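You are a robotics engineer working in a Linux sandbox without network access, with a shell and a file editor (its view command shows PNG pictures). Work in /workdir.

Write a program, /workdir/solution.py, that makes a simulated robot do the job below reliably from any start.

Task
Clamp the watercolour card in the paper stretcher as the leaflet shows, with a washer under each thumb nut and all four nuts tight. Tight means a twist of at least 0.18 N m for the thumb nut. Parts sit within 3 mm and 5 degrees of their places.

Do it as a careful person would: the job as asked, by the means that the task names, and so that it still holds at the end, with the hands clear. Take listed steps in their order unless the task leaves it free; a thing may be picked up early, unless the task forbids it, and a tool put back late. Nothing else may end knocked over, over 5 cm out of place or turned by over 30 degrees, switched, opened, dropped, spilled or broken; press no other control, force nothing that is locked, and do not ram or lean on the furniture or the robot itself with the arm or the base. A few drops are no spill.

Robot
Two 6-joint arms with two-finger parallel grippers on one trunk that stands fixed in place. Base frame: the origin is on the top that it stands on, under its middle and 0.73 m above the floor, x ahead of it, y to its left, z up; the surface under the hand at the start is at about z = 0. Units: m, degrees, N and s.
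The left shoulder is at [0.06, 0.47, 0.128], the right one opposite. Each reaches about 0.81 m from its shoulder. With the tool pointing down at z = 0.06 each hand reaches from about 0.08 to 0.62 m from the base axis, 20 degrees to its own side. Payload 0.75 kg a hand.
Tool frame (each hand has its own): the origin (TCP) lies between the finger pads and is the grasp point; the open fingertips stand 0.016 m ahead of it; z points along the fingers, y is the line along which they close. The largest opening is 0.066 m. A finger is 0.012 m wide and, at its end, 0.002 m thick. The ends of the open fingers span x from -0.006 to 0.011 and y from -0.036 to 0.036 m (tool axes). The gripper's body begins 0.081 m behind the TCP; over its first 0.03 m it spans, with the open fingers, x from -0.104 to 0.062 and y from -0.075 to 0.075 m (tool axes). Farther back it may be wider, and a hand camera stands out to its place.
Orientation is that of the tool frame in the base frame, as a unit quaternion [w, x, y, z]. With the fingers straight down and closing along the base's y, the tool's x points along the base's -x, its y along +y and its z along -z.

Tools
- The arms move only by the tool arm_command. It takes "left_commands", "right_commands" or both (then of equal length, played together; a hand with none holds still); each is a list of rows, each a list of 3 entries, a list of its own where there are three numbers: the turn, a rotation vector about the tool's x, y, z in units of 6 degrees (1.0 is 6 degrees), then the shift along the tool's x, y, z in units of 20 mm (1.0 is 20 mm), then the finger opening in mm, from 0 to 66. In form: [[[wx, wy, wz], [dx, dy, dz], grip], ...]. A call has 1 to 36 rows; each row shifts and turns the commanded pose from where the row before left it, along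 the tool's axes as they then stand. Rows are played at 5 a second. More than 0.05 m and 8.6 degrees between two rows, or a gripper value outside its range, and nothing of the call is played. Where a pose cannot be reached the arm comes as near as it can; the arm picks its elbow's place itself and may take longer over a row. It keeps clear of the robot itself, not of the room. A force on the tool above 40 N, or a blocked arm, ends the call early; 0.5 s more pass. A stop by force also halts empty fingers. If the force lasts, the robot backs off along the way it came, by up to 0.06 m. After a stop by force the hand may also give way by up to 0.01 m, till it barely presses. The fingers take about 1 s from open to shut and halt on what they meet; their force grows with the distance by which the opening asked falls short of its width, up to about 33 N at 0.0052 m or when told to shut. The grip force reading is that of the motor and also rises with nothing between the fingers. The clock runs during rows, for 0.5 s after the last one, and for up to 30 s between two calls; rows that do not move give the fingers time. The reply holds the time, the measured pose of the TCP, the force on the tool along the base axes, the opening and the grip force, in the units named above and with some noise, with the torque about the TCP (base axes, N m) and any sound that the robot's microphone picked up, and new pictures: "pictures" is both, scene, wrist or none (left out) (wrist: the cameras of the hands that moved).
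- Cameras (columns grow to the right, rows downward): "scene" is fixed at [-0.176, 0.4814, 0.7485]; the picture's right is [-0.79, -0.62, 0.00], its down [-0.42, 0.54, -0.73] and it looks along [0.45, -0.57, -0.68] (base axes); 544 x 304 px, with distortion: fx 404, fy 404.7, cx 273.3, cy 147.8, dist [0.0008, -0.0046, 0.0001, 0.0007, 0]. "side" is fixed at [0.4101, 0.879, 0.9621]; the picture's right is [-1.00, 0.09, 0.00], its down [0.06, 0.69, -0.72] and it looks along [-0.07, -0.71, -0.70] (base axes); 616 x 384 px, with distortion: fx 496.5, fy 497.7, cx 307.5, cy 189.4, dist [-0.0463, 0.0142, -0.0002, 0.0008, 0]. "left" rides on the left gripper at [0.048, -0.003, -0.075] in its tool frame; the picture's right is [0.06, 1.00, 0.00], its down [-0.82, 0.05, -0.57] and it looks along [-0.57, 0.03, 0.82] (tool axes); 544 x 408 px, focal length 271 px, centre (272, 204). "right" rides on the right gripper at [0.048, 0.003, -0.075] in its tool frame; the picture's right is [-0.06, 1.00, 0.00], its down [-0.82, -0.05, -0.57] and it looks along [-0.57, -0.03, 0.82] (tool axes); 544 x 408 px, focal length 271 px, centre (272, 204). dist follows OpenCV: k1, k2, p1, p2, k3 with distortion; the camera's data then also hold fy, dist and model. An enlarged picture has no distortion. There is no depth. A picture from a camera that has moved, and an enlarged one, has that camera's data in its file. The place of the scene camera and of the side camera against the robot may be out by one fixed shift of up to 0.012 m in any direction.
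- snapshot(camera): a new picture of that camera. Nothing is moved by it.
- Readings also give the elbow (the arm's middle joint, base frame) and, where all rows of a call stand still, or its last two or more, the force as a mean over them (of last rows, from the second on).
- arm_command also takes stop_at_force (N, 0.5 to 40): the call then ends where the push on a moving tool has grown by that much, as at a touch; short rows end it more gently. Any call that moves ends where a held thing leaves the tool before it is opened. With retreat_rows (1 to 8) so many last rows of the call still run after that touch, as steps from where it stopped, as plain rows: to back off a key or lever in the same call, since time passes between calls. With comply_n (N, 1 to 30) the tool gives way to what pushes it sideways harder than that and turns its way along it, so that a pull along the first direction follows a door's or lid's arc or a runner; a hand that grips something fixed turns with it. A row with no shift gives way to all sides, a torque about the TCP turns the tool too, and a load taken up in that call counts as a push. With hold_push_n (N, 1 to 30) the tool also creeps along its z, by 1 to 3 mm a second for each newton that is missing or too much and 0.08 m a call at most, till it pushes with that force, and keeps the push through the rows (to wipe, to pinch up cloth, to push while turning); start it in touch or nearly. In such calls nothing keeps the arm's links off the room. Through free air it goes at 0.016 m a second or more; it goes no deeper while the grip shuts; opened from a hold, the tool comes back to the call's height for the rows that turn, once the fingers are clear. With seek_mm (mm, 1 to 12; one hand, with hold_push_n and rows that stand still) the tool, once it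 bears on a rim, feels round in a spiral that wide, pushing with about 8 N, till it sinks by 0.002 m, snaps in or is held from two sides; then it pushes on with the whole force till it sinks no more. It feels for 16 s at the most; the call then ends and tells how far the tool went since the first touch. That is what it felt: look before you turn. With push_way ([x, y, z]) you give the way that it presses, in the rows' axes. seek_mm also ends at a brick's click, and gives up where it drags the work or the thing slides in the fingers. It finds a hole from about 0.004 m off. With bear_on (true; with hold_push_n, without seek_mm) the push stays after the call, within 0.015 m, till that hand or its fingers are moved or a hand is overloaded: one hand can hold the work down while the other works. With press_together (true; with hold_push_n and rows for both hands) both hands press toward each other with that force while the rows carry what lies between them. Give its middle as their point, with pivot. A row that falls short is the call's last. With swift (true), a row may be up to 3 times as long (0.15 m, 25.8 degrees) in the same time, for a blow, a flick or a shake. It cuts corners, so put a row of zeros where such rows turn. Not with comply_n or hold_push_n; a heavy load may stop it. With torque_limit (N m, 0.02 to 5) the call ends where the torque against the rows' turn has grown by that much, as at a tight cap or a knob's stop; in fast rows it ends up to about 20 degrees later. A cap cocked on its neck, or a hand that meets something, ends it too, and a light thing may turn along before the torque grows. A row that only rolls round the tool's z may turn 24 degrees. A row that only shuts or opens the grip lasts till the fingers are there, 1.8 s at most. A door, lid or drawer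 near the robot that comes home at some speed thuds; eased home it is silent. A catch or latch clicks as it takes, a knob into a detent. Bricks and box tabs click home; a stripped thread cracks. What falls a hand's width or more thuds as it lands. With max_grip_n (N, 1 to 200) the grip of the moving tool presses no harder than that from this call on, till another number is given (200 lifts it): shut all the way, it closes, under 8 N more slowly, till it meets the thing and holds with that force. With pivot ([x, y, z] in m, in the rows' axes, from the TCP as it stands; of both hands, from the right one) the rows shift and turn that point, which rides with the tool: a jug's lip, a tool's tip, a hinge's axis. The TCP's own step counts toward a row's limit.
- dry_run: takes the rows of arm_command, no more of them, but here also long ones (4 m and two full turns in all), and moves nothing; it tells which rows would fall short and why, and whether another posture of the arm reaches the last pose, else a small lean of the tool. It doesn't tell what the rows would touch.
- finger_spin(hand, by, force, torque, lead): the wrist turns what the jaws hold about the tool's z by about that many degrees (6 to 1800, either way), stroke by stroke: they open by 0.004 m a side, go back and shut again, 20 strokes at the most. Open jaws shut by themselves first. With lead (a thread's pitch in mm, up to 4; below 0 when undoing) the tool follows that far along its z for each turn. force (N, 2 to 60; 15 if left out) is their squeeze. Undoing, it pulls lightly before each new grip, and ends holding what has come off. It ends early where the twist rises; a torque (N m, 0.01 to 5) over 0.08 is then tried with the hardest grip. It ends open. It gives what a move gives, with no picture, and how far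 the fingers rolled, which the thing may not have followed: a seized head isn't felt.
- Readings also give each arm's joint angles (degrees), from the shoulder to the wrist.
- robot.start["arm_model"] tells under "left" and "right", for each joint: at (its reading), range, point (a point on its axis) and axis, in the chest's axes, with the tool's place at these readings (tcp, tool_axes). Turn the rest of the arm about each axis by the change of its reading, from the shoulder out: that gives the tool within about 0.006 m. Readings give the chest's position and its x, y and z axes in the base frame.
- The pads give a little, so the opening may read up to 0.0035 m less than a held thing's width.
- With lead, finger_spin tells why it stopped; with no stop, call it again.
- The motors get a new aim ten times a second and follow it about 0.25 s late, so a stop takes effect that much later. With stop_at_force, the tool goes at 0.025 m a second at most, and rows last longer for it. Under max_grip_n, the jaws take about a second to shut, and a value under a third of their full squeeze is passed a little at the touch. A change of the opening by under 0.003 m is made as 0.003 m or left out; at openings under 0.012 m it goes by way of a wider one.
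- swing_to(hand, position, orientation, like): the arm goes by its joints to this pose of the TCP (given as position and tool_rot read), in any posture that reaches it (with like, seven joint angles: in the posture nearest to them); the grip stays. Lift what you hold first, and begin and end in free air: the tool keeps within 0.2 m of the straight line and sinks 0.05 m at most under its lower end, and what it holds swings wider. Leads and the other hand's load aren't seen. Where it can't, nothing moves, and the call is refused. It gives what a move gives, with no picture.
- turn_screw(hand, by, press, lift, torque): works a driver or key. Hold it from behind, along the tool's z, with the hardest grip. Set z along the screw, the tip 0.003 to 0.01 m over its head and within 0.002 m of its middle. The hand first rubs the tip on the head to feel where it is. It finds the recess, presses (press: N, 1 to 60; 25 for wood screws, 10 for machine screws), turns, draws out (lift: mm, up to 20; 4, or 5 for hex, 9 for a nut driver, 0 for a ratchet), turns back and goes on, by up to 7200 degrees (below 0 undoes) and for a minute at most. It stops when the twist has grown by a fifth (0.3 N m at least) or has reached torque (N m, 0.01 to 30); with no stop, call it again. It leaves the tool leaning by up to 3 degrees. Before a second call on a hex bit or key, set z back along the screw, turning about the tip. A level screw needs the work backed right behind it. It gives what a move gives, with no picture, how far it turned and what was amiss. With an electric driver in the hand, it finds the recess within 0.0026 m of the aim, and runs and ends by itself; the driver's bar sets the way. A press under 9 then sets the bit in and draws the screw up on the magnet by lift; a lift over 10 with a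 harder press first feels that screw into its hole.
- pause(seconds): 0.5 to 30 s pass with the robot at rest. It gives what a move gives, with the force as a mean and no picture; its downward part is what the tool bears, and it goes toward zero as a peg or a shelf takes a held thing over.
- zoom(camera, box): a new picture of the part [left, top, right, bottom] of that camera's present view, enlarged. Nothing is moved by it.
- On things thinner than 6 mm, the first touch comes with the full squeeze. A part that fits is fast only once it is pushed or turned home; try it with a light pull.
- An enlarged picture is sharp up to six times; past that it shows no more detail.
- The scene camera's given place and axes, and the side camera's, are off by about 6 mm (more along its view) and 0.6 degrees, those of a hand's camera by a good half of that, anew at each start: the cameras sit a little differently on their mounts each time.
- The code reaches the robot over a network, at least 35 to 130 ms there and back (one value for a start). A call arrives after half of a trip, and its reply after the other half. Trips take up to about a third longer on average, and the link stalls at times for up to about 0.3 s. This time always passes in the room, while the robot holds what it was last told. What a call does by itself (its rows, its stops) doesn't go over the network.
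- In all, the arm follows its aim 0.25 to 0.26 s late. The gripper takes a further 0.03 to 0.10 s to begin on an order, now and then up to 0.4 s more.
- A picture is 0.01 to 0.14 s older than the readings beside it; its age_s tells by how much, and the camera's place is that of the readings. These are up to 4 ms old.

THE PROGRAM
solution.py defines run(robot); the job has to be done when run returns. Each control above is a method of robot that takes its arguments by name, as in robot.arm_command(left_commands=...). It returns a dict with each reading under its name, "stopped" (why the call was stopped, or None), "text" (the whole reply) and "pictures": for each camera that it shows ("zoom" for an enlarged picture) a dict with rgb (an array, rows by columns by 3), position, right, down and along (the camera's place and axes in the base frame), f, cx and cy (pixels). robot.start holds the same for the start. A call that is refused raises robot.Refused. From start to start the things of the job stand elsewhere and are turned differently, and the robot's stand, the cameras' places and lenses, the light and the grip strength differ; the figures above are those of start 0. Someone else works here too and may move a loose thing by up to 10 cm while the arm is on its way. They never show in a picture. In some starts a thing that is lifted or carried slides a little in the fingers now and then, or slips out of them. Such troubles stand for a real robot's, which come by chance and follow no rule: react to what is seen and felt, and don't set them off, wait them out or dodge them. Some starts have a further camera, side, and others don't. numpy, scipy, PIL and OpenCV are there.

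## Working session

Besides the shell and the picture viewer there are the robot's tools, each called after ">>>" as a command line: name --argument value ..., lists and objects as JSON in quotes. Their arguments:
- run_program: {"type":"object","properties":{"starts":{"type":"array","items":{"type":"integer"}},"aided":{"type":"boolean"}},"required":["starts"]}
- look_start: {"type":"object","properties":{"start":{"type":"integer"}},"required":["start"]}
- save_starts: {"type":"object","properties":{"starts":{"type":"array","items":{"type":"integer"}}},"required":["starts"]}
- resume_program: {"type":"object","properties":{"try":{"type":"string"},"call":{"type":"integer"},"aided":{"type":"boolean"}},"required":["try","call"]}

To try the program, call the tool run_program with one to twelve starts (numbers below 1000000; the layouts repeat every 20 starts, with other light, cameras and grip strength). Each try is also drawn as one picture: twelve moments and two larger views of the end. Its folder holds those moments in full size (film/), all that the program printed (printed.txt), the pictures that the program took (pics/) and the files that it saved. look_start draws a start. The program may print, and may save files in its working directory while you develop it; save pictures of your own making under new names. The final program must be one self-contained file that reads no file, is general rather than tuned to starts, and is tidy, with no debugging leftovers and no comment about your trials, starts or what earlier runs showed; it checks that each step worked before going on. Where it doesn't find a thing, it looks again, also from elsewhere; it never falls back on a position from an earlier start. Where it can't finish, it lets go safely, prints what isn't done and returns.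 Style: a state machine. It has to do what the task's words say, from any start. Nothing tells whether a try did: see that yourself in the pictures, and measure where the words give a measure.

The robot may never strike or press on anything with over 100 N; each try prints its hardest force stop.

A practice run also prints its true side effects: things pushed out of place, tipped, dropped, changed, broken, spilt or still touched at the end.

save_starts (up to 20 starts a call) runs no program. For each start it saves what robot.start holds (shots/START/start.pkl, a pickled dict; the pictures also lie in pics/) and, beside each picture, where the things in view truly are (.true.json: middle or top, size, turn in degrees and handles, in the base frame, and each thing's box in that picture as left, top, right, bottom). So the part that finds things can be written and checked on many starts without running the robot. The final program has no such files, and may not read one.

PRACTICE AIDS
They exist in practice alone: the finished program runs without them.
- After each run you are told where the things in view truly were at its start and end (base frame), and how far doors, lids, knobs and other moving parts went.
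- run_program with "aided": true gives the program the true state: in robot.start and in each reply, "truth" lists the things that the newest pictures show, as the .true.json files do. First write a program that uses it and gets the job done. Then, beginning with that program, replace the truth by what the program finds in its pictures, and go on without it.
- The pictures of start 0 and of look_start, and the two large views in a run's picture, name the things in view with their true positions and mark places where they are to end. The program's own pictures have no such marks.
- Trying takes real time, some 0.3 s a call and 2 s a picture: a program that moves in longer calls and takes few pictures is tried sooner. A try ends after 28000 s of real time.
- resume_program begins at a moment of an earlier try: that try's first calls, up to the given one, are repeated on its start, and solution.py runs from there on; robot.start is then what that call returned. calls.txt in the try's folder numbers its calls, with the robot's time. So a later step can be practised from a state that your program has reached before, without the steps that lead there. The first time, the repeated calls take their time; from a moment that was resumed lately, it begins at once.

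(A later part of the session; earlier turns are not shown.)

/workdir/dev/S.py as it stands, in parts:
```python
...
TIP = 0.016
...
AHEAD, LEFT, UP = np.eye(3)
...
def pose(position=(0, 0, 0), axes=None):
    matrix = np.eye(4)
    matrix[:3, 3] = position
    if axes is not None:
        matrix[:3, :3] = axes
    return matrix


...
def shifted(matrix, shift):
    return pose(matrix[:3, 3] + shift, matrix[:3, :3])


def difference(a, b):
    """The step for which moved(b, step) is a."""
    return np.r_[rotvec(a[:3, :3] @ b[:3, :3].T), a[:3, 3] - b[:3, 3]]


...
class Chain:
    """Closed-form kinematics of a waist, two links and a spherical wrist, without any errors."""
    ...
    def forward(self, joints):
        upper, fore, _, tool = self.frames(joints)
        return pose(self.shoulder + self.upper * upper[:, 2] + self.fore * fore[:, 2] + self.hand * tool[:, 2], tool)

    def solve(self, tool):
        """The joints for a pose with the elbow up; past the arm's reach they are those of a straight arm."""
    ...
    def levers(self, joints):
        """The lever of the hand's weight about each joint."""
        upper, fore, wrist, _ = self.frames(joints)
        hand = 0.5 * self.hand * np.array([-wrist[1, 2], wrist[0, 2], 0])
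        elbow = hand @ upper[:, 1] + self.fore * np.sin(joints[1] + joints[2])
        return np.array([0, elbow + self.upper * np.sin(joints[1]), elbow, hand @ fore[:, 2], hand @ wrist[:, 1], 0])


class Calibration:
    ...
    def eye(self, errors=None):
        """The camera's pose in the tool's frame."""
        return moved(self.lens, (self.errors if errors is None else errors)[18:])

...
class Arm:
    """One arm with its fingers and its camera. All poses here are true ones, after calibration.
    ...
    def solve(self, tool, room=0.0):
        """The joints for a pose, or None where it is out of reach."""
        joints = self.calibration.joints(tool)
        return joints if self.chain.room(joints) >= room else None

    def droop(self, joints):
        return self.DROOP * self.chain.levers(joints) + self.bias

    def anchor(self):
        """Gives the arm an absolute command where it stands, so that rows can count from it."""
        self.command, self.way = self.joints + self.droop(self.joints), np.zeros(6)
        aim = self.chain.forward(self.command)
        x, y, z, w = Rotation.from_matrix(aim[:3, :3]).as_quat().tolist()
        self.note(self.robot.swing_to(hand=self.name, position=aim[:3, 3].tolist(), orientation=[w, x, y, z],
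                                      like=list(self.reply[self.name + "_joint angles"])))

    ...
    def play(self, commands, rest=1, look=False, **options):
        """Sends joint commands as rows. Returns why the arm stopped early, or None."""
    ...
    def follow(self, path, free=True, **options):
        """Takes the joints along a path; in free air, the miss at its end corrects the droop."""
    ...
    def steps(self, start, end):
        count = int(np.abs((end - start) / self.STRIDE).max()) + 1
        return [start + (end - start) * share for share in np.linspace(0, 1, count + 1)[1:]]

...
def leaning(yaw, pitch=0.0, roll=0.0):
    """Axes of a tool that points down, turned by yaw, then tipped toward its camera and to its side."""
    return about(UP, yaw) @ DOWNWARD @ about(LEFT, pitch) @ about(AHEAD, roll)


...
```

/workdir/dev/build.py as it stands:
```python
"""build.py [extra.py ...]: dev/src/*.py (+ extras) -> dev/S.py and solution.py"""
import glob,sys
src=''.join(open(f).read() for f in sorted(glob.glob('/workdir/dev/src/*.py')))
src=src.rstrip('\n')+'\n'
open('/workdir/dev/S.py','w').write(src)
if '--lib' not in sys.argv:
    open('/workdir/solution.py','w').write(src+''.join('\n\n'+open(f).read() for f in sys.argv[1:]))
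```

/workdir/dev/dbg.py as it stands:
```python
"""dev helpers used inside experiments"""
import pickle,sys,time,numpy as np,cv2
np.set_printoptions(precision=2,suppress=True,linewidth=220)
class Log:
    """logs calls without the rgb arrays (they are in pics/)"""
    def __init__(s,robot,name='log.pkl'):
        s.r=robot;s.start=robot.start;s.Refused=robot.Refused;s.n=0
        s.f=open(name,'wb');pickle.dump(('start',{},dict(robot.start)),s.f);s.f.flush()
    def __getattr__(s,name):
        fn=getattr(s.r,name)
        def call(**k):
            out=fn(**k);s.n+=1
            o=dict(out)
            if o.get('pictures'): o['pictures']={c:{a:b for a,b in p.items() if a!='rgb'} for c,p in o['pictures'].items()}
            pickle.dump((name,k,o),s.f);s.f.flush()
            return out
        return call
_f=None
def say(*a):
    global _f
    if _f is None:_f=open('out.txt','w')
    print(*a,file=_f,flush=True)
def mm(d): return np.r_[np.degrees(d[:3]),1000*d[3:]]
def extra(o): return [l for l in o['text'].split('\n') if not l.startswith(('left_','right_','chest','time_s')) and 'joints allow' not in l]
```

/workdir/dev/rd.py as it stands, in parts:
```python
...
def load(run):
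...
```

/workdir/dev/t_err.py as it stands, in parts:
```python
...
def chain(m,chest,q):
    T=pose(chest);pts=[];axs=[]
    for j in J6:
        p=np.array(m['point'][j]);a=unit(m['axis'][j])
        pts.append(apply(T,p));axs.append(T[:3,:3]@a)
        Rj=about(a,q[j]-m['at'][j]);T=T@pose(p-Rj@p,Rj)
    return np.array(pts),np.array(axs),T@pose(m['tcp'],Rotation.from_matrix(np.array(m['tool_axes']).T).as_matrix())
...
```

```bash
cd /workdir
cat > dev/x3.py <<'E'
import sys; sys.path.insert(0,'/workdir/dev')
from dbg import *
def run(robot):
    robot=Log(robot);a=Arm(robot,'right');a.anchor()
    rng=np.random.default_rng(int(1e4*robot.start['left_position'][0]));res={};stat=[]
    def J(q):
        T=a.chain.forward(q);return np.array([difference(a.chain.forward(q+1e-6*e),T)/1e-6 for e in np.eye(6)]).T
    Wt=np.array([.1,.1,.1,1,1,1])
    def eff(dq):
        M=J(a.joints)*Wt[:,None];return np.linalg.solve(M.T@M+0.02**2*np.eye(6),M.T@M@dq)
    def go(path,gain,band,dither):
        cmds=[];last=a.joints
        for q in path:
            a.way=np.where(np.abs(q-last)>np.radians(0.04),np.sign(q-last),a.way);last=q
            cmds.append(q+a.droop(q)+band*a.BAND*a.way)
        if dither:
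            c=last+a.droop(last);w=np.where(a.way==0,1,a.way)
            cmds+=[c+k*a.BAND*w for k in dither]+[c]
        a.play(cmds,look=True,rest=1)
        a.bias=a.bias+gain*eff(last-a.joints)
    V={'g1':(1,1,()),'g.5':(.5,1,()),'g1b.6':(1,.6,()),'g.6b.7':(.6,.7,()),'dith':(.8,1,(1.8,-1.6,-1.6,1.3,1.3,-1.0,-1.0,0.6))}
    for t in range(7):
        for name,(gain,band,dith) in V.items():
            while True:
                T=pose([rng.uniform(0.27,0.45),rng.uniform(-0.2,0.06),0.11],leaning(rng.uniform(-100,100)));g=a.solve(T,3)
                if g is not None: break
            a.bias=np.zeros(6);H=a.solve(shifted(T,0.015*UP))
            if H is None: H=g
            a.follow(a.steps(a.joints,H),free=False,look=True,rest=1);stat.append((a.joints,a.command,a.way.copy()))
            E=[mm(difference(a.tool,a.chain.forward(H)))];a.bias=a.bias+gain*eff(H-a.joints)
            for k in range(5):
                go([a.joints+eff(g-a.joints)] if k else [g],gain,band,dith);E.append(mm(difference(a.tool,T)))
            T2=shifted(T,-0.005*UP);go([a.solve(T2,-5)],gain,band,());E.append(mm(difference(a.tool,T2)))
            res.setdefault(name,[]).append(E)
    pickle.dump((res,stat),open('res.pkl','wb'))
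E
python3 dev/build.py dev/x3.py
```

```text
(no output)
```

>>> run_program --starts '[0,3]'

```text
start 0: the program ran to its end; ended at 394 s after 246 calls; force stops 0; side effects: none; picture: runs/011_start0/film.png
truly, at the start (base frame, m): watercolour card middle [0.42, 0.222, 0.041], turned -90.0 degrees; long clamp bar middle [0.36, -0.243, 0.02], turned 0.0 degrees; short clamp bar middle [0.36, -0.363, 0.02], turned 0.0 degrees; long clamp bar middle [0.282, -0.285, 0.02], turned -179.0 degrees; short clamp bar middle [0.303, -0.471, 0.02], turned 139.0 degrees; washer middle [0.3, 0.307, 0.022], turned -90.0 degrees; washer middle [0.3, 0.25, 0.022], turned -90.0 degrees; washer middle [0.3, 0.193, 0.022], turned -90.0 degrees; washer middle [0.3, 0.136, 0.022], turned -90.0 degrees; thumb nut middle [0.185, -0.024, 0.008], turned -5.0 degrees; thumb nut middle [0.186, 0.149, 0.011], turned -155.0 degrees; thumb nut middle [0.202, -0.095, 0.02], turned 50.0 degrees; thumb nut middle [0.51, 0.069, 0.02], turned 65.0 degrees; stretcher base middle [0.36, -0.058, 0.041], turned -90.0 degrees; stretcher parts board middle [0.36, -0.058, 0.02], turned -90.0 degrees; brush handle middle [0.33, 0.417, 0.053], turned -90.0 degrees
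truly, at the end (base frame, m): watercolour card middle [0.42, 0.222, 0.041], turned -90.0 degrees; long clamp bar middle [0.36, -0.243, 0.02], turned 0.0 degrees; short clamp bar middle [0.36, -0.363, 0.02], turned 0.0 degrees; long clamp bar middle [0.282, -0.285, 0.02], turned -179.0 degrees; short clamp bar middle [0.303, -0.471, 0.02], turned 139.0 degrees; washer middle [0.3, 0.307, 0.022], turned -90.0 degrees; washer middle [0.3, 0.25, 0.022], turned -90.0 degrees; washer middle [0.3, 0.193, 0.022], turned -90.0 degrees; washer middle [0.3, 0.136, 0.022], turned -90.0 degrees; thumb nut middle [0.185, -0.024, 0.008], turned -5.0 degrees; thumb nut middle [0.186, 0.149, 0.011], turned -155.0 degrees; thumb nut middle [0.202, -0.095, 0.02], turned 50.0 degrees; thumb nut middle [0.51, 0.069, 0.02], turned 65.0 degrees; stretcher base middle [0.36, -0.058, 0.041], turned -90.0 degrees; stretcher parts board middle [0.36, -0.058, 0.02], turned -90.0 degrees; stretcher leaflet middle [0.653, -0.064, 0.133], turned -90.0 degrees

start 3: the program ran to its end; ended at 386 s after 246 calls; force stops 0; side effects: none; picture: runs/011_start3/film.png
truly, at the start (base frame, m): watercolour card middle [0.42, 0.222, 0.041], turned -90.0 degrees; long clamp bar middle [0.36, -0.243, 0.02], turned 0.0 degrees; short clamp bar middle [0.36, -0.363, 0.02], turned 0.0 degrees; long clamp bar middle [0.36, -0.303, 0.02], turned 0.0 degrees; short clamp bar middle [0.354, -0.438, 0.02], turned 6.0 degrees; washer middle [0.3, 0.307, 0.022], turned -90.0 degrees; washer middle [0.3, 0.25, 0.022], turned -90.0 degrees; washer middle [0.3, 0.193, 0.022], turned -90.0 degrees; washer middle [0.3, 0.136, 0.022], turned -90.0 degrees; thumb nut middle [0.171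, 0.274, 0.008], turned 37.0 degrees; thumb nut middle [0.221, -0.026, 0.02], turned -147.0 degrees; thumb nut middle [0.149, 0.168, 0.008], turned -117.0 degrees; thumb nut middle [0.468, 0.103, 0.02], turned 119.0 degrees; stretcher base middle [0.36, -0.058, 0.041], turned -90.0 degrees; stretcher parts board middle [0.36, -0.058, 0.02], turned -90.0 degrees; brush handle middle [0.33, 0.417, 0.053], turned -90.0 degrees
truly, at the end (base frame, m): watercolour card middle [0.42, 0.222, 0.041], turned -90.0 degrees; long clamp bar middle [0.36, -0.243, 0.02], turned 0.0 degrees; short clamp bar middle [0.36, -0.363, 0.02], turned 0.0 degrees; long clamp bar middle [0.36, -0.303, 0.02], turned 0.0 degrees; short clamp bar middle [0.354, -0.438, 0.02], turned 6.0 degrees; washer middle [0.3, 0.307, 0.022], turned -90.0 degrees; washer middle [0.3, 0.25, 0.022], turned -90.0 degrees; washer middle [0.3, 0.193, 0.022], turned -90.0 degrees; washer middle [0.3, 0.136, 0.022], turned -90.0 degrees; thumb nut middle [0.171, 0.274, 0.008], turned 37.0 degrees; thumb nut middle [0.221, -0.026, 0.02], turned -147.0 degrees; thumb nut middle [0.149, 0.168, 0.008], turned -117.0 degrees; thumb nut middle [0.468, 0.103, 0.02], turned 119.0 degrees; stretcher base middle [0.36, -0.058, 0.041], turned -90.0 degrees; stretcher parts board middle [0.36, -0.058, 0.02], turned -90.0 degrees; stretcher leaflet middle [0.643, -0.088, 0.133], turned -87.0 degrees
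```

```bash
cd /workdir; python3 - <<'E'
import sys,pickle; sys.path.insert(0,'/workdir/dev')
from S import *; from rd import *
np.set_printoptions(precision=2,suppress=True,linewidth=200)
D=[pickle.load(open(f'runs/011_start{k}/res.pkl','rb')) for k in (0,3)]
for name in D[0][0]:
    E=np.concatenate([d[0][name] for d in D]);l=np.linalg.norm(E[...,3:5],axis=2)
    print(name,'lat rms',np.sqrt((l**2).mean(0)),'best',np.sort(l[:,1:6].min(1))[[3,7,11,13]],'z rms',np.sqrt((E[...,5]**2).mean(0)),'yaw',np.sqrt((E[:,2:6,2]**2).mean()).round(2),'tilt',np.sqrt((E[:,2:6,:2]**2).mean()).round(2))
ch=Chain(load('011_start0')[0][2]['arm_model']['right'],[0,0,0.128])
for d in D:
    q,c,w=map(np.array,zip(*d[1]));lv=np.array([ch.levers(x) for x in q]);ok=q[:,2]>0.55
    for j in range(6):
        A=np.c_[np.ones(len(q)),w[:,j],lv[:,j]*(j in(1,2))][ok];y=np.degrees(c-q)[ok,j];x=np.linalg.lstsq(A,y,rcond=None)[0];print(j+1,x,(y-A@x).std().round(2),y.mean().round(2),lv[ok,j].mean().round(2),end=' | ')
    print()
E
```

```text
g1 lat rms [2.08 2.35 1.59 1.7  1.4  1.26 1.65] best [0.32 0.53 0.8  1.34] z rms [1.44 1.97 2.05 1.64 1.83 1.09 1.85] yaw 0.17 tilt 0.28
g.5 lat rms [1.82 1.26 1.11 1.23 1.05 1.11 0.97] best [0.2  0.39 0.73 0.9 ] z rms [0.95 2.27 1.27 1.06 1.8  1.28 1.22] yaw 0.13 tilt 0.23
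g1b.6 lat rms [1.9  2.23 1.14 1.34 1.48 0.98 1.91] best [0.4  0.47 0.87 1.32] z rms [1.28 3.67 1.51 1.85 1.56 1.1  2.22] yaw 0.15 tilt 0.25
g.6b.7 lat rms [2.14 1.63 1.28 0.95 1.15 1.26 1.49] best [0.3  0.6  0.79 1.13] z rms [1.44 2.95 1.45 1.87 2.37 2.3  2.21] yaw 0.1 tilt 0.22
dith lat rms [1.83 1.49 1.31 1.51 1.48 1.51 1.21] best [0.27 0.39 0.57 0.93] z rms [1.44 1.32 1.07 1.22 1.04 1.14 1.22] yaw 0.12 tilt 0.18
1 [-0.06  0.26  0.  ] 0.13 -0.09 0.0 | 2 [-0.05  0.74 -2.16] 0.2 -1.23 0.46 | 3 [ 10.07   0.51 -36.64] 0.33 -0.63 0.29 | 4 [0.02 0.02 0.  ] 0.13 0.01 0.0 | 5 [0.12 0.17 0.  ] 0.24 0.13 -0.0 | 6 [-0.07  0.42  0.  ] 0.21 0.01 0.0 | 
1 [0.1  0.21 0.  ] 0.18 0.08 0.0 | 2 [ 0.1   0.71 -2.53] 0.31 -1.08 0.47 | 3 [-5.29  0.58 15.63] 0.44 -0.74 0.29 | 4 [-0.06  0.03  0.  ] 0.08 -0.06 -0.0 | 5 [0.17 0.15 0.  ] 0.31 0.2 -0.0 | 6 [0.08 0.26 0.  ] 0.22 0.12 0.0 | 
```

```bash
cd /workdir; ls dev dev/src runs; wc -l dev/src/*.py
```

```text
dev:
005_start0.pkl
005_start3.pkl
005_start6.pkl
S.py
__pycache__
build.py
dbg.py
explib.py
m.png
m2.png
mont.py
old_40_kinematics.py
rd.py
src
t_base.py
t_err.py
t_fing.py
t_fric.py
t_noise.py
t_q.py
t_q2.py
t_q3.py
t_q4.py
truth.py
viz.py
x1.py
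x2.py
x3.py
x_cal.py
x_fric.py

dev/src:
00_head.py
10_geometry.py
20_shapes.py
30_vision.py
40_kinematics.py
50_arm.py
55_room.py
60_finding.py
70_cell.py

runs:
002_start0
003_start0
004_start0
005_start0
005_start3
005_start6
006_start0
006_start6
007_start0
008_start0
008_start1
009_start0
010_start0
011_start0
011_start3
   42 dev/src/00_head.py
   94 dev/src/10_geometry.py
  192 dev/src/20_shapes.py
  198 dev/src/30_vision.py
  112 dev/src/40_kinematics.py
  137 dev/src/50_arm.py
   29 dev/src/55_room.py
   51 dev/src/60_finding.py
   81 dev/src/70_cell.py
  936 total
```

```bash
cd /workdir; cat dev/src/00_head.py dev/src/10_geometry.py dev/src/20_shapes.py dev/src/30_vision.py
```

```text
"""Clamp the watercolour card in the paper stretcher."""

from functools import lru_cache
from itertools import product

import cv2
import numpy as np
from scipy.spatial.transform import Rotation

# Sizes of the kit (m).
SKIN = 0.0003
BOARD_TOP = 0.012
BOARD_HALF = (0.16, 0.41)
BASE_HALF = (0.100, 0.130)
BASE_THICK = 0.020
STUD_RADIUS = 0.003
STUD_HEIGHT = 0.037
LONG_SPAN = 0.226
SHORT_SPAN = 0.164
STUDS = np.array([[x * SHORT_SPAN / 2, y * LONG_SPAN / 2, 0.0] for x in (-1, 1) for y in (-1, 1)])
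BAR_WIDTH = 0.026
BAR_THICK = 0.016
BAR_HOLE = 0.00375
LAP_PLAY = 0.0005
CARD_HALF = (0.074, 0.105)
CARD_THICK = 0.002
WASHER_RADIUS = 0.010
WASHER_HOLE = 0.0035
WASHER_THICK = 0.004
NUT_RADIUS = 0.0128
NUT_BOSS = 0.007
NUT_HOLE = 0.003
NUT_HEIGHT = 0.016
NUT_HEAD = 0.012

# The robot.
WAIST_INWARD = 75.5
WAIST_OUTWARD = 60.0
WIDE_OPEN = 0.066
TIP = 0.016


# ---------------------------------------------------------------- geometry

AHEAD, LEFT, UP = np.eye(3)
DOWNWARD = np.diag([-1.0, 1.0, -1.0])


def unit(v):
    v = np.asarray(v, float)
    return v / max(np.linalg.norm(v), 1e-12)


def turn(vector):
    """Rotation matrix of a rotation vector in radians."""
    return cv2.Rodrigues(np.asarray(vector, float))[0]


def about(axis, degrees):
    return turn(unit(axis) * np.radians(degrees))


def rotvec(matrix):
    sine = np.array([matrix[2, 1] - matrix[1, 2], matrix[0, 2] - matrix[2, 0], matrix[1, 0] - matrix[0, 1]]) / 2
    cosine = (np.trace(matrix) - 1) / 2
    if cosine < -0.9:
        return Rotation.from_matrix(matrix).as_rotvec()
    return unit(sine) * np.arctan2(np.linalg.norm(sine), cosine)


def angle_between(a, b):
    return np.degrees(np.arccos(np.clip(unit(a) @ unit(b), -1, 1)))


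def swing(a, b):
    """The least rotation that takes direction a to direction b."""
    axis = np.cross(a, b)
    if np.linalg.norm(axis) < 1e-9:
        axis = np.cross(a, [0.3, 0.5, 0.8])
    return about(axis, angle_between(a, b))


def pose(position=(0, 0, 0), axes=None):
    matrix = np.eye(4)
    matrix[:3, 3] = position
    if axes is not None:
        matrix[:3, :3] = axes
    return matrix


def inverse(matrix):
    return pose(-matrix[:3, :3].T @ matrix[:3, 3], matrix[:3, :3].T)


def apply(matrix, points):
    return np.asarray(points, float) @ matrix[:3, :3].T + matrix[:3, 3]


def moved(matrix, step):
    """The pose turned about its own origin by step[:3] and shifted by step[3:] (outer axes)."""
    return pose(matrix[:3, 3] + step[3:], turn(step[:3]) @ matrix[:3, :3])


def shifted(matrix, shift):
    return pose(matrix[:3, 3] + shift, matrix[:3, :3])


def difference(a, b):
    """The step for which moved(b, step) is a."""
    return np.r_[rotvec(a[:3, :3] @ b[:3, :3].T), a[:3, 3] - b[:3, 3]]


def between(start, end, stride, degrees):
    """Poses on the straight way from start (left out) to end, at most a stride and an angle apart."""
    step = difference(end, start)
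    count = max(np.linalg.norm(step[3:]) / stride, np.degrees(np.linalg.norm(step[:3])) / degrees)
    return [moved(start, step * share) for share in np.linspace(0, 1, int(count) + 2)[1:]]


def heading(vector):
    return np.degrees(np.arctan2(vector[1], vector[0]))


def wrap(degrees, period=360):
    return (degrees + period / 2) % period - period / 2


def spread(degrees, metres, origin=None, pivot=None):
    """Covariance of a pose at origin that may turn about pivot and may shift."""
    sigma = np.r_[np.radians(np.broadcast_to(degrees, 3)), np.broadcast_to(metres, 3)]
    carry = np.eye(6)
    if pivot is not None:
        carry[3:, :3] = np.cross(np.eye(3), np.asarray(origin) - pivot).T
    return carry @ np.diag(sigma ** 2) @ carry.T


# ---------------------------------------------------------------- shapes of the parts

class Shape:
    """A rigid thing as points on its edges, and as boxes and upright cylinders that hide things.

    Each point carries the normals of the two faces that meet there, and a colour.
    """

    def __init__(self):
        self.points = np.zeros((0, 3))
        self.first = np.zeros((0, 3))
        self.second = np.zeros((0, 3))
        self.colours = np.zeros(0, "U8")
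        self.weights = np.zeros(0)
        self.boxes = []
        self.cylinders = []

    def add(self, points, first, second, colour, weight=1.0):
        count = len(points)
        self.points = np.r_[self.points, points]
        self.first = np.r_[self.first, np.broadcast_to(first, (count, 3))]
        self.second = np.r_[self.second, np.broadcast_to(second, (count, 3))]
        self.colours = np.r_[self.colours, [colour] * count]
        self.weights = np.r_[self.weights, [weight] * count]

    def line(self, start, end, first, second, colour, pitch, weight=1.0):
        start, end = np.array(start, float), np.array(end, float)
        count = max(1, round(np.linalg.norm(end - start) / pitch))
        share = (np.arange(count)[:, None] + 0.5) / count
        self.add(start + share * (end - start), first, second, colour, weight)

    def ring(self, centre, radius, facing, colour, count, hole=False, weight=1.0):
        angles = 2 * np.pi * (np.arange(count) + 0.5) / count
        outward = np.c_[np.cos(angles), np.sin(angles), np.zeros(count)]
        self.add(centre + radius * outward, facing * UP, -outward if hole else outward, colour, weight)

    def prism(self, outline, half_width, colour, pitch, foot=1.0):
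        """The edges of an anticlockwise outline in (x, z), drawn out along y."""
        corners = [np.array([x, 0.0, z]) for x, z in outline]
        side = np.array([0.0, 1.0, 0.0])
        for before, here, after in zip(corners[-1:] + corners, corners, corners[1:] + corners[:1]):
            last, face = np.cross(unit(here - before), -side), np.cross(unit(after - here), -side)
            for sign in (-1, 1):
                offset = sign * half_width * side
                self.line(here + offset, after + offset, face, sign * side, colour, pitch,
                          foot if face[2] < -0.5 else 1.0)
            if last @ (after - here) < 0:
                self.line(here - half_width * side, here + half_width * side, last, face, colour,
                          min(pitch, half_width / 4), foot if min(last[2], face[2]) < -0.5 else 1.0)

    def box(self, centre, half):
        self.boxes.append((np.array(centre, float), np.array(half, float)))

    def hides(self, eye, points):
        """Which points lie behind the solid as seen from the eye (all in the shape's frame)."""
        way = points - eye
        way = np.where(np.abs(way) < 1e-9, 1e-9, way)
        hidden = np.zeros(len(points), bool)
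        for centre, half in self.boxes:
            low, high = (centre - half + SKIN - eye) / way, (centre + half - SKIN - eye) / way
            enter, leave = np.minimum(low, high).max(1), np.maximum(low, high).min(1)
            hidden |= (enter < leave) & (enter < 1) & (leave > 0)
        for x, y, radius, bottom, top, _ in self.cylinders:
            start = eye[:2] - (x, y)
            square = (way[:, :2] ** 2).sum(1)
            middle = -(way[:, :2] @ start) / square
            room = middle ** 2 - (start @ start - (radius - SKIN) ** 2) / square
            half = np.sqrt(np.maximum(room, 0))
            low, high = (bottom + SKIN - eye[2]) / way[:, 2], (top - SKIN - eye[2]) / way[:, 2]
            enter = np.maximum(middle - half, np.minimum(low, high))
            leave = np.minimum(middle + half, np.maximum(low, high))
            hidden |= (room > 0) & (enter < leave) & (enter < 1) & (leave > 0)
        return hidden

    def edges(self, eye):
        """The edge points that the eye sees: place, direction, way into the face, and kind."""
        sight = eye - self.points
        sight /= np.linalg.norm(sight, axis=1)[:, None]
        one, two = (self.first * sight).sum(1), (self.second * sight).sum(1)
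        inward = -np.where((one > two)[:, None], self.second, self.first)
        crease = np.minimum(one, two) > 0.03
        keep = np.maximum(one, two) > 0.1
        found = [self.points, np.cross(self.first, self.second), inward, crease, self.colours, self.weights]
        found = [part[keep] for part in found]
        for x, y, radius, bottom, top, colour in self.cylinders:
            flat = np.r_[eye[:2] - (x, y), 0.0]
            if colour is None or np.linalg.norm(flat) < 1.5 * radius:
                continue
            count = max(2, round((top - bottom) / 0.002))
            heights = bottom + (top - bottom) * (np.arange(count) + 0.5) / count
            for sign in (-1, 1):
                out = turn(sign * UP * np.arccos(radius / np.linalg.norm(flat))) @ unit(flat)
                extra = [np.array([x, y, 0.0]) + radius * out + heights[:, None] * UP,
                         np.tile(UP, (count, 1)), np.tile(-out, (count, 1)),
                         np.zeros(count, bool), np.array([colour] * count), np.ones(count)]
                found = [np.concatenate(pair) for pair in zip(found, extra)]
        seen = ~self.hides(eye, found[0])
        return [part[seen] for part in found]


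def slab_shape(half, top, bottom, colour, pitch, foot=0.3):
    shape = Shape()
    shape.prism([(-half[0], bottom), (half[0], bottom), (half[0], top), (-half[0], top)],
                half[1], colour, pitch, foot)
    shape.box([0, 0, (top + bottom) / 2], [half[0], half[1], (top - bottom) / 2])
    return shape


def base_shape():
    """Origin in the middle of the top face, the long side along y."""
    shape = slab_shape(BASE_HALF, 0.0, -BASE_THICK, "wood", 0.005)
    for x, y, _ in STUDS:
        shape.cylinders.append((x, y, STUD_RADIUS, 0.0, STUD_HEIGHT, None))
    return shape


def bar_shape(span, colour, tabs):
    """Origin in the middle, the holes along x; tabs is +1 with the end tabs flush on top, else -1."""
    end, step, half = span / 2 + BAR_WIDTH / 2, span / 2 - BAR_WIDTH / 2 - LAP_PLAY, BAR_THICK / 2
    outline = [(-end, -half), (end, -half), (end, 0), (step, 0), (step, half),
               (-step, half), (-step, 0), (-end, 0)]
    if tabs > 0:
        outline = [(-x, -z) for x, z in outline]
    shape = Shape()
    shape.prism(outline, BAR_WIDTH / 2, colour, 0.004, 0.6)
    shape.box([0, 0, 0], [step, BAR_WIDTH / 2, half])
    shape.box([0, 0, tabs * half / 2], [end, BAR_WIDTH / 2, half / 2])
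    for x in (-span / 2, span / 2):
        for facing in (-1, 1):
            centre = np.array([x, 0, (tabs + facing) * half / 2])
            shape.ring(centre, BAR_HOLE, facing, colour, 14, hole=True)
    return shape


def nut_shape():
    """Origin in the middle of its height, the boss downward."""
    shape = Shape()
    top, neck = NUT_HEIGHT / 2, NUT_HEIGHT / 2 - NUT_HEAD
    shape.ring(top * UP, NUT_RADIUS, 1, "brass", 48)
    shape.ring(neck * UP, NUT_RADIUS, -1, "brass", 48, weight=0.7)
    shape.ring(-top * UP, NUT_BOSS, -1, "brass", 28, weight=0.7)
    shape.ring(top * UP, NUT_HOLE, 1, "brass", 20, hole=True)
    shape.ring(-top * UP, NUT_HOLE, -1, "brass", 20, hole=True)
    shape.cylinders = [(0, 0, NUT_RADIUS, neck, top, "brass"), (0, 0, NUT_BOSS, -top, neck, "brass")]
    return shape


def washer_shape():
    shape = Shape()
    half = WASHER_THICK / 2
    for facing in (-1, 1):
        shape.ring(facing * half * UP, WASHER_RADIUS, facing, "dark", 48)
        shape.ring(facing * half * UP, WASHER_HOLE, facing, "dark", 20, hole=True, weight=0.5)
    shape.cylinders = [(0, 0, WASHER_RADIUS, -half, half, "dark")]
    return shape


def finger_edges(gap, side):
    """In the tool's frame: the two corners of a fingertip, and the ways its outline runs back from them."""
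    near, far = np.array([0.0083, side * gap / 2, TIP]), np.array([-0.0017, side * gap / 2, TIP])
    return near, far, np.array([0.2, side * 0.44, -1.0]), np.array([-0.36, side * 0.1, -1.0])


def fingers_shape(gap):
    shape = Shape()
    for side in (-1, 1):
        near, far, back, inner = finger_edges(gap, side)
        corner = near + side * 0.00146 * LEFT
        pad = unit([0, -side, -0.1])
        shape.line(near, far, pad, UP, "black", 0.0005)
        shape.line(corner, corner + 0.02 * back, unit([1, 0, 0.2]), unit([0, side, 0.44]), "black", 0.001)
        shape.line(far, far + 0.045 * inner, pad, unit([-1, 0, 0.36]), "black", 0.002)
    return shape


@lru_cache(64)
def hand_cloud(gap):
    """Points all over the gripper in the tool's frame, and how much room each stands for."""
    points, pads = [], []
    for depth in (0, 0.002, 0.005, 0.009, 0.014, 0.02, 0.028, 0.038, 0.05, 0.065, 0.08):
        for x in np.linspace(-0.002 - 0.36 * depth, 0.0085 + 0.3 * depth, 4):
            for y in (0.1 * depth, 0.002 + 0.44 * depth):
                points += [(x, side * (gap / 2 + y), TIP - depth) for side in (-1, 1)]
                pads += [0.06 * depth] * 2
    for z in (-0.081, -0.111):
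        for x in np.linspace(-0.104, 0.062, 10):
            for y in np.linspace(-0.075, 0.075, 9):
                points.append((x, y, z))
                pads.append(0.004)
    return np.array(points), np.array(pads)


# ---------------------------------------------------------------- pictures

def ramp(value, low, high):
    return np.clip((value - low) / (high - low), 0, 1)


def white_gains(rgb):
    """Channel gains that make the bright, nearly neutral pixels of a picture grey."""
    pixels = rgb[::3, ::3].reshape(-1, 3).astype(float) + 2
    tint = np.log(pixels[:, ::2] / pixels[:, 1:2])
    pale = (np.abs(tint).max(1) < 0.2) & (pixels[:, 1] > 130) & (pixels.max(1) < 245)
    if pale.sum() < 300:
        return None
    red, blue = np.exp(-np.median(tint[pale], 0))
    return np.array([red, 1.0, blue])


class View:
    """A picture with its camera's pose, and a likelihood map for each colour of the kit."""

    def __init__(self, picture, gains, camera=None):
        rgb = np.asarray(picture["rgb"])
        self.focal = np.array([picture["f"], picture.get("fy", picture["f"])], float)
        self.centre = np.array([picture["cx"], picture["cy"]], float) - 0.5
        if picture.get("dist") is not None:
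            lens = np.array([[self.focal[0], 0, self.centre[0]], [0, self.focal[1], self.centre[1]], [0, 0, 1]])
            rgb = cv2.undistort(rgb, lens, np.asarray(picture["dist"], float))
        self.camera = picture_pose(picture) if camera is None else camera
        self.glare = ramp(rgb[..., :2].min(2).astype(np.float32), 225, 245)
        self.image = cv2.GaussianBlur(rgb.astype(np.float32), (0, 0), 0.6) * gains.astype(np.float32)
        self.height, self.width = rgb.shape[:2]
        self.blind = np.zeros((self.height, self.width), np.uint8)
        self.maps = {}

    def likely(self, colour):
        if colour not in self.maps:
            self.maps[colour] = self.colour_map(colour).astype(np.float32)
        return self.maps[colour]

    def colour_map(self, colour):
        soft = cv2.GaussianBlur(self.image, (0, 0), 0.7) + 5
        level = soft.max(2)
        red, blue = np.log(soft[..., 0] / soft[..., 1]), np.log(soft[..., 2] / soft[..., 1])
        if colour == "green":
            return ramp(-red - blue, 0.17, 0.33) * ramp(-red, 0.1, 0.25)
        if colour == "red":
            return ramp(red + 0.4 * blue, 0.25, 0.42)
        if colour == "wood":
            return ramp(red - blue, 0.14, 0.3) * ramp(red + 0.4 * blue, 0.42, 0.25)
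        if colour == "brass":
            return ramp(-blue, 0.5, 0.7) * ramp(red, 0.6, 0.45)
        if colour == "board":
            return ramp(blue - red, 0.04, 0.11) * ramp(-red - blue, 0.33, 0.17)
        if colour == "white":
            return ramp(np.abs(red - blue), 0.25, 0.15) * ramp(blue - red, 0.13, 0.07) * ramp(level, 60, 100)
        if colour == "dark":
            return ramp(blue - red, 0.13, 0.06) * ramp(red - blue, 0.25, 0.15) * ramp(level, 170, 120)
        if colour == "black":
            return ramp(level, 90, 55)
        return np.ones_like(level)

    def project(self, points):
        local = apply(inverse(self.camera), points)
        return self.centre + self.focal * local[..., :2] / np.maximum(local[..., 2:], 1e-3)

    def ray(self, pixels):
        flat = (np.asarray(pixels, float) - self.centre) / self.focal
        return np.concatenate([flat, np.ones_like(flat[..., :1])], -1) @ self.camera[:3, :3].T

    def on_plane(self, pixels, height):
        rays = self.ray(pixels)
        return self.camera[:3, 3] + rays * (height - self.camera[2, 3]) / np.minimum(rays[..., 2:], -1e-3)

    def shows(self, pixels, margin=3):
        inside = ((pixels >= margin) & (pixels <= (self.width - 1 - margin, self.height - 1 - margin))).all(-1)
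        spots = np.where(inside[..., None], np.round(pixels), 0).astype(int)
        return inside & (self.blind[spots[..., 1], spots[..., 0]] == 0)

    def sample(self, plane, pixels):
        pixels = np.clip(pixels, -1e4, 1e4).astype(np.float32)
        return cv2.remap(plane, pixels[..., 0], pixels[..., 1], cv2.INTER_LINEAR,
                         borderMode=cv2.BORDER_REPLICATE)


def picture_pose(picture):
    axes = np.array([picture["right"], picture["down"], picture["along"]], float).T
    return pose(picture["position"], Rotation.from_matrix(axes).as_matrix())


class Trace:
    """The edges that a view offers near the outline of a shape: a few candidates for each point."""

    CANDIDATES = 3

    def __init__(self, view, shape, place, reach, others=()):
        self.view = view
        eye = view.camera[:3, 3]
        points, along, inward, crease, colours, weights = shape.edges(apply(inverse(place), eye))
        world = apply(place, points)
        pixels = view.project(world)
        keep = view.shows(pixels) & (apply(inverse(view.camera), world)[:, 2] > 0.01)
        for other, other_place in others:
            back = inverse(other_place)
            keep &= ~other.hides(apply(back, eye), apply(back, world))
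        self.points, self.weights = points[keep], weights[keep]
        if not keep.any():
            return
        pixels, crease, colours = pixels[keep], crease[keep], colours[keep]
        tangent = view.project(apply(place, self.points + 1e-4 * along[keep])) - pixels
        tangent /= np.linalg.norm(tangent, axis=1)[:, None] + 1e-12
        normal = tangent[:, ::-1] * (1, -1)
        into = view.project(apply(place, self.points + 1e-4 * inward[keep])) - pixels
        normal *= np.where((into * normal).sum(1) > 0, -1, 1)[:, None]
        steps = np.arange(-reach - 3, reach + 4)
        lines = pixels[:, None] + steps[None, :, None] * normal[:, None]
        profile = sum(view.sample(view.image, lines + side * tangent[:, None]) for side in (-1, 0, 1)) / 3
        inside = np.zeros(lines.shape[:2])
        for colour in set(colours):
            inside[colours == colour] = view.sample(view.likely(colour), lines[colours == colour])
        slope = np.linalg.norm(profile[:, 4:-2] - profile[:, 2:-4], axis=2)
        contrast = slope / (np.linalg.norm(profile[:, 3:-3], axis=2) + 40)
        before, after = (inside[:, :-6] + inside[:, 1:-5]) / 2, (inside[:, 5:-1] + inside[:, 6:]) / 2
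        score = np.sqrt(np.minimum(contrast, 0.3) / 0.3) * ramp(contrast, 0.015, 0.04) * before
        score *= np.where(crease[:, None], 0.6 + 0.4 * after, 1 - 0.6 * after)
        score *= view.shows(lines[:, 3:-3], 1)
        peak = (slope[:, 1:-1] >= slope[:, :-2]) & (slope[:, 1:-1] > slope[:, 2:])
        score = score[:, 1:-1] * peak
        best = np.argsort(-score, 1)[:, :self.CANDIDATES]
        left, middle, right = (np.take_along_axis(slope, best + k, 1) for k in range(3))
        fine = np.clip(0.5 * (left - right) / np.minimum(left - 2 * middle + right, -1e-6), -0.5, 0.5)
        self.normal = normal
        self.scores = np.take_along_axis(score, best, 1)
        self.targets = (pixels * normal).sum(1)[:, None] + best + 1 - reach + fine

    def match(self, place, width):
        """For each point: the miss in pixels, how much it counts, and its change with the pose."""
        view = self.view
        world = apply(place, self.points)
        local = apply(inverse(view.camera), world)
        depth = np.maximum(local[:, 2], 1e-3)
        pixels = view.centre + view.focal * local[:, :2] / depth[:, None]
        misses = self.targets - (pixels * self.normal).sum(1)[:, None]
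        trust = self.scores * np.exp(-0.5 * (misses / width) ** 2)
        best = trust.argmax(1)[:, None]
        scaled = self.normal * view.focal / depth[:, None]
        pull = np.c_[scaled, -(scaled * local[:, :2]).sum(1) / depth] @ view.camera[:3, :3].T
        slopes = np.c_[np.cross(world - place[:3, 3], pull), pull]
        return (np.take_along_axis(misses, best, 1)[:, 0],
                np.take_along_axis(trust, best, 1)[:, 0] * self.weights, slopes)


class Fit:
    """The pose of a shape that brings its edges onto those of a view, given a guess and its spread."""

    POINTS_ALIKE = 8.0

    def __init__(self, view, shape, guess, covariance, reaches=(10, 5, 3), others=()):
        self.place, self.support, self.count = guess, 0.0, 0
        self.information = np.zeros((6, 6))
        prior = np.linalg.inv(covariance)
        for reach in reaches:
            trace = Trace(view, shape, self.place, reach, others)
            self.count = len(trace.points)
            if self.count < 6:
                self.support = 0.0
                break
            for width in np.array([0.6, 0.45, 0.3, 0.25]) * reach:
                misses, trust, slopes = trace.match(self.place, width)
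                weights = trust / (self.POINTS_ALIKE * (0.4 * max(width, 0.8)) ** 2)
                self.information = slopes.T @ (slopes * weights[:, None])
                pull = slopes.T @ (weights * misses) + prior @ difference(guess, self.place)
                self.place = moved(self.place, np.linalg.solve(self.information + prior, pull))
            trust = trace.match(self.place, 0.9)[1]
            self.support = float(np.minimum(2 * trust, trace.weights).sum() / trace.weights.sum())
            self.matched = trace.points[trust > 0.2 * trace.weights]
        self.covariance = np.linalg.inv(self.information + prior)


def slide_onto(view, shape, place, reach):
    """The pose shifted across the line of sight to where the shape's outline meets its colour best."""
    points, _, inward, crease, colours, _ = shape.edges(apply(inverse(place), view.camera[:3, 3]))
    pixels = view.project(apply(place, points))
    keep = ~crease & (np.abs(pixels - view.centre) < view.centre + reach).all(1)
    if keep.sum() < 6:
        return place
    pixels = pixels[keep]
    into = view.project(apply(place, points[keep] + 1e-4 * inward[keep])) - pixels
    into *= 4 / (np.linalg.norm(into, axis=1)[:, None] + 1e-12)
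    plane = cv2.GaussianBlur(view.likely(colours[0]), (0, 0), 2.5)
    grid = np.arange(-reach, reach + 1, 3)
    shifts = np.stack(np.meshgrid(grid, grid), -1).reshape(-1, 2)
    spots = pixels[None] + shifts[:, None]
    gain = (view.sample(plane, spots + into) - view.sample(plane, spots - into)) * view.shows(spots)
    best = shifts[(gain.sum(1) - 0.002 * len(pixels) * np.linalg.norm(shifts, axis=1) / 3).argmax()]
    depth = np.median(apply(inverse(view.camera), apply(place, points[keep]))[:, 2])
    return shifted(place, view.camera[:3, :2] @ (best * depth / view.focal))
```

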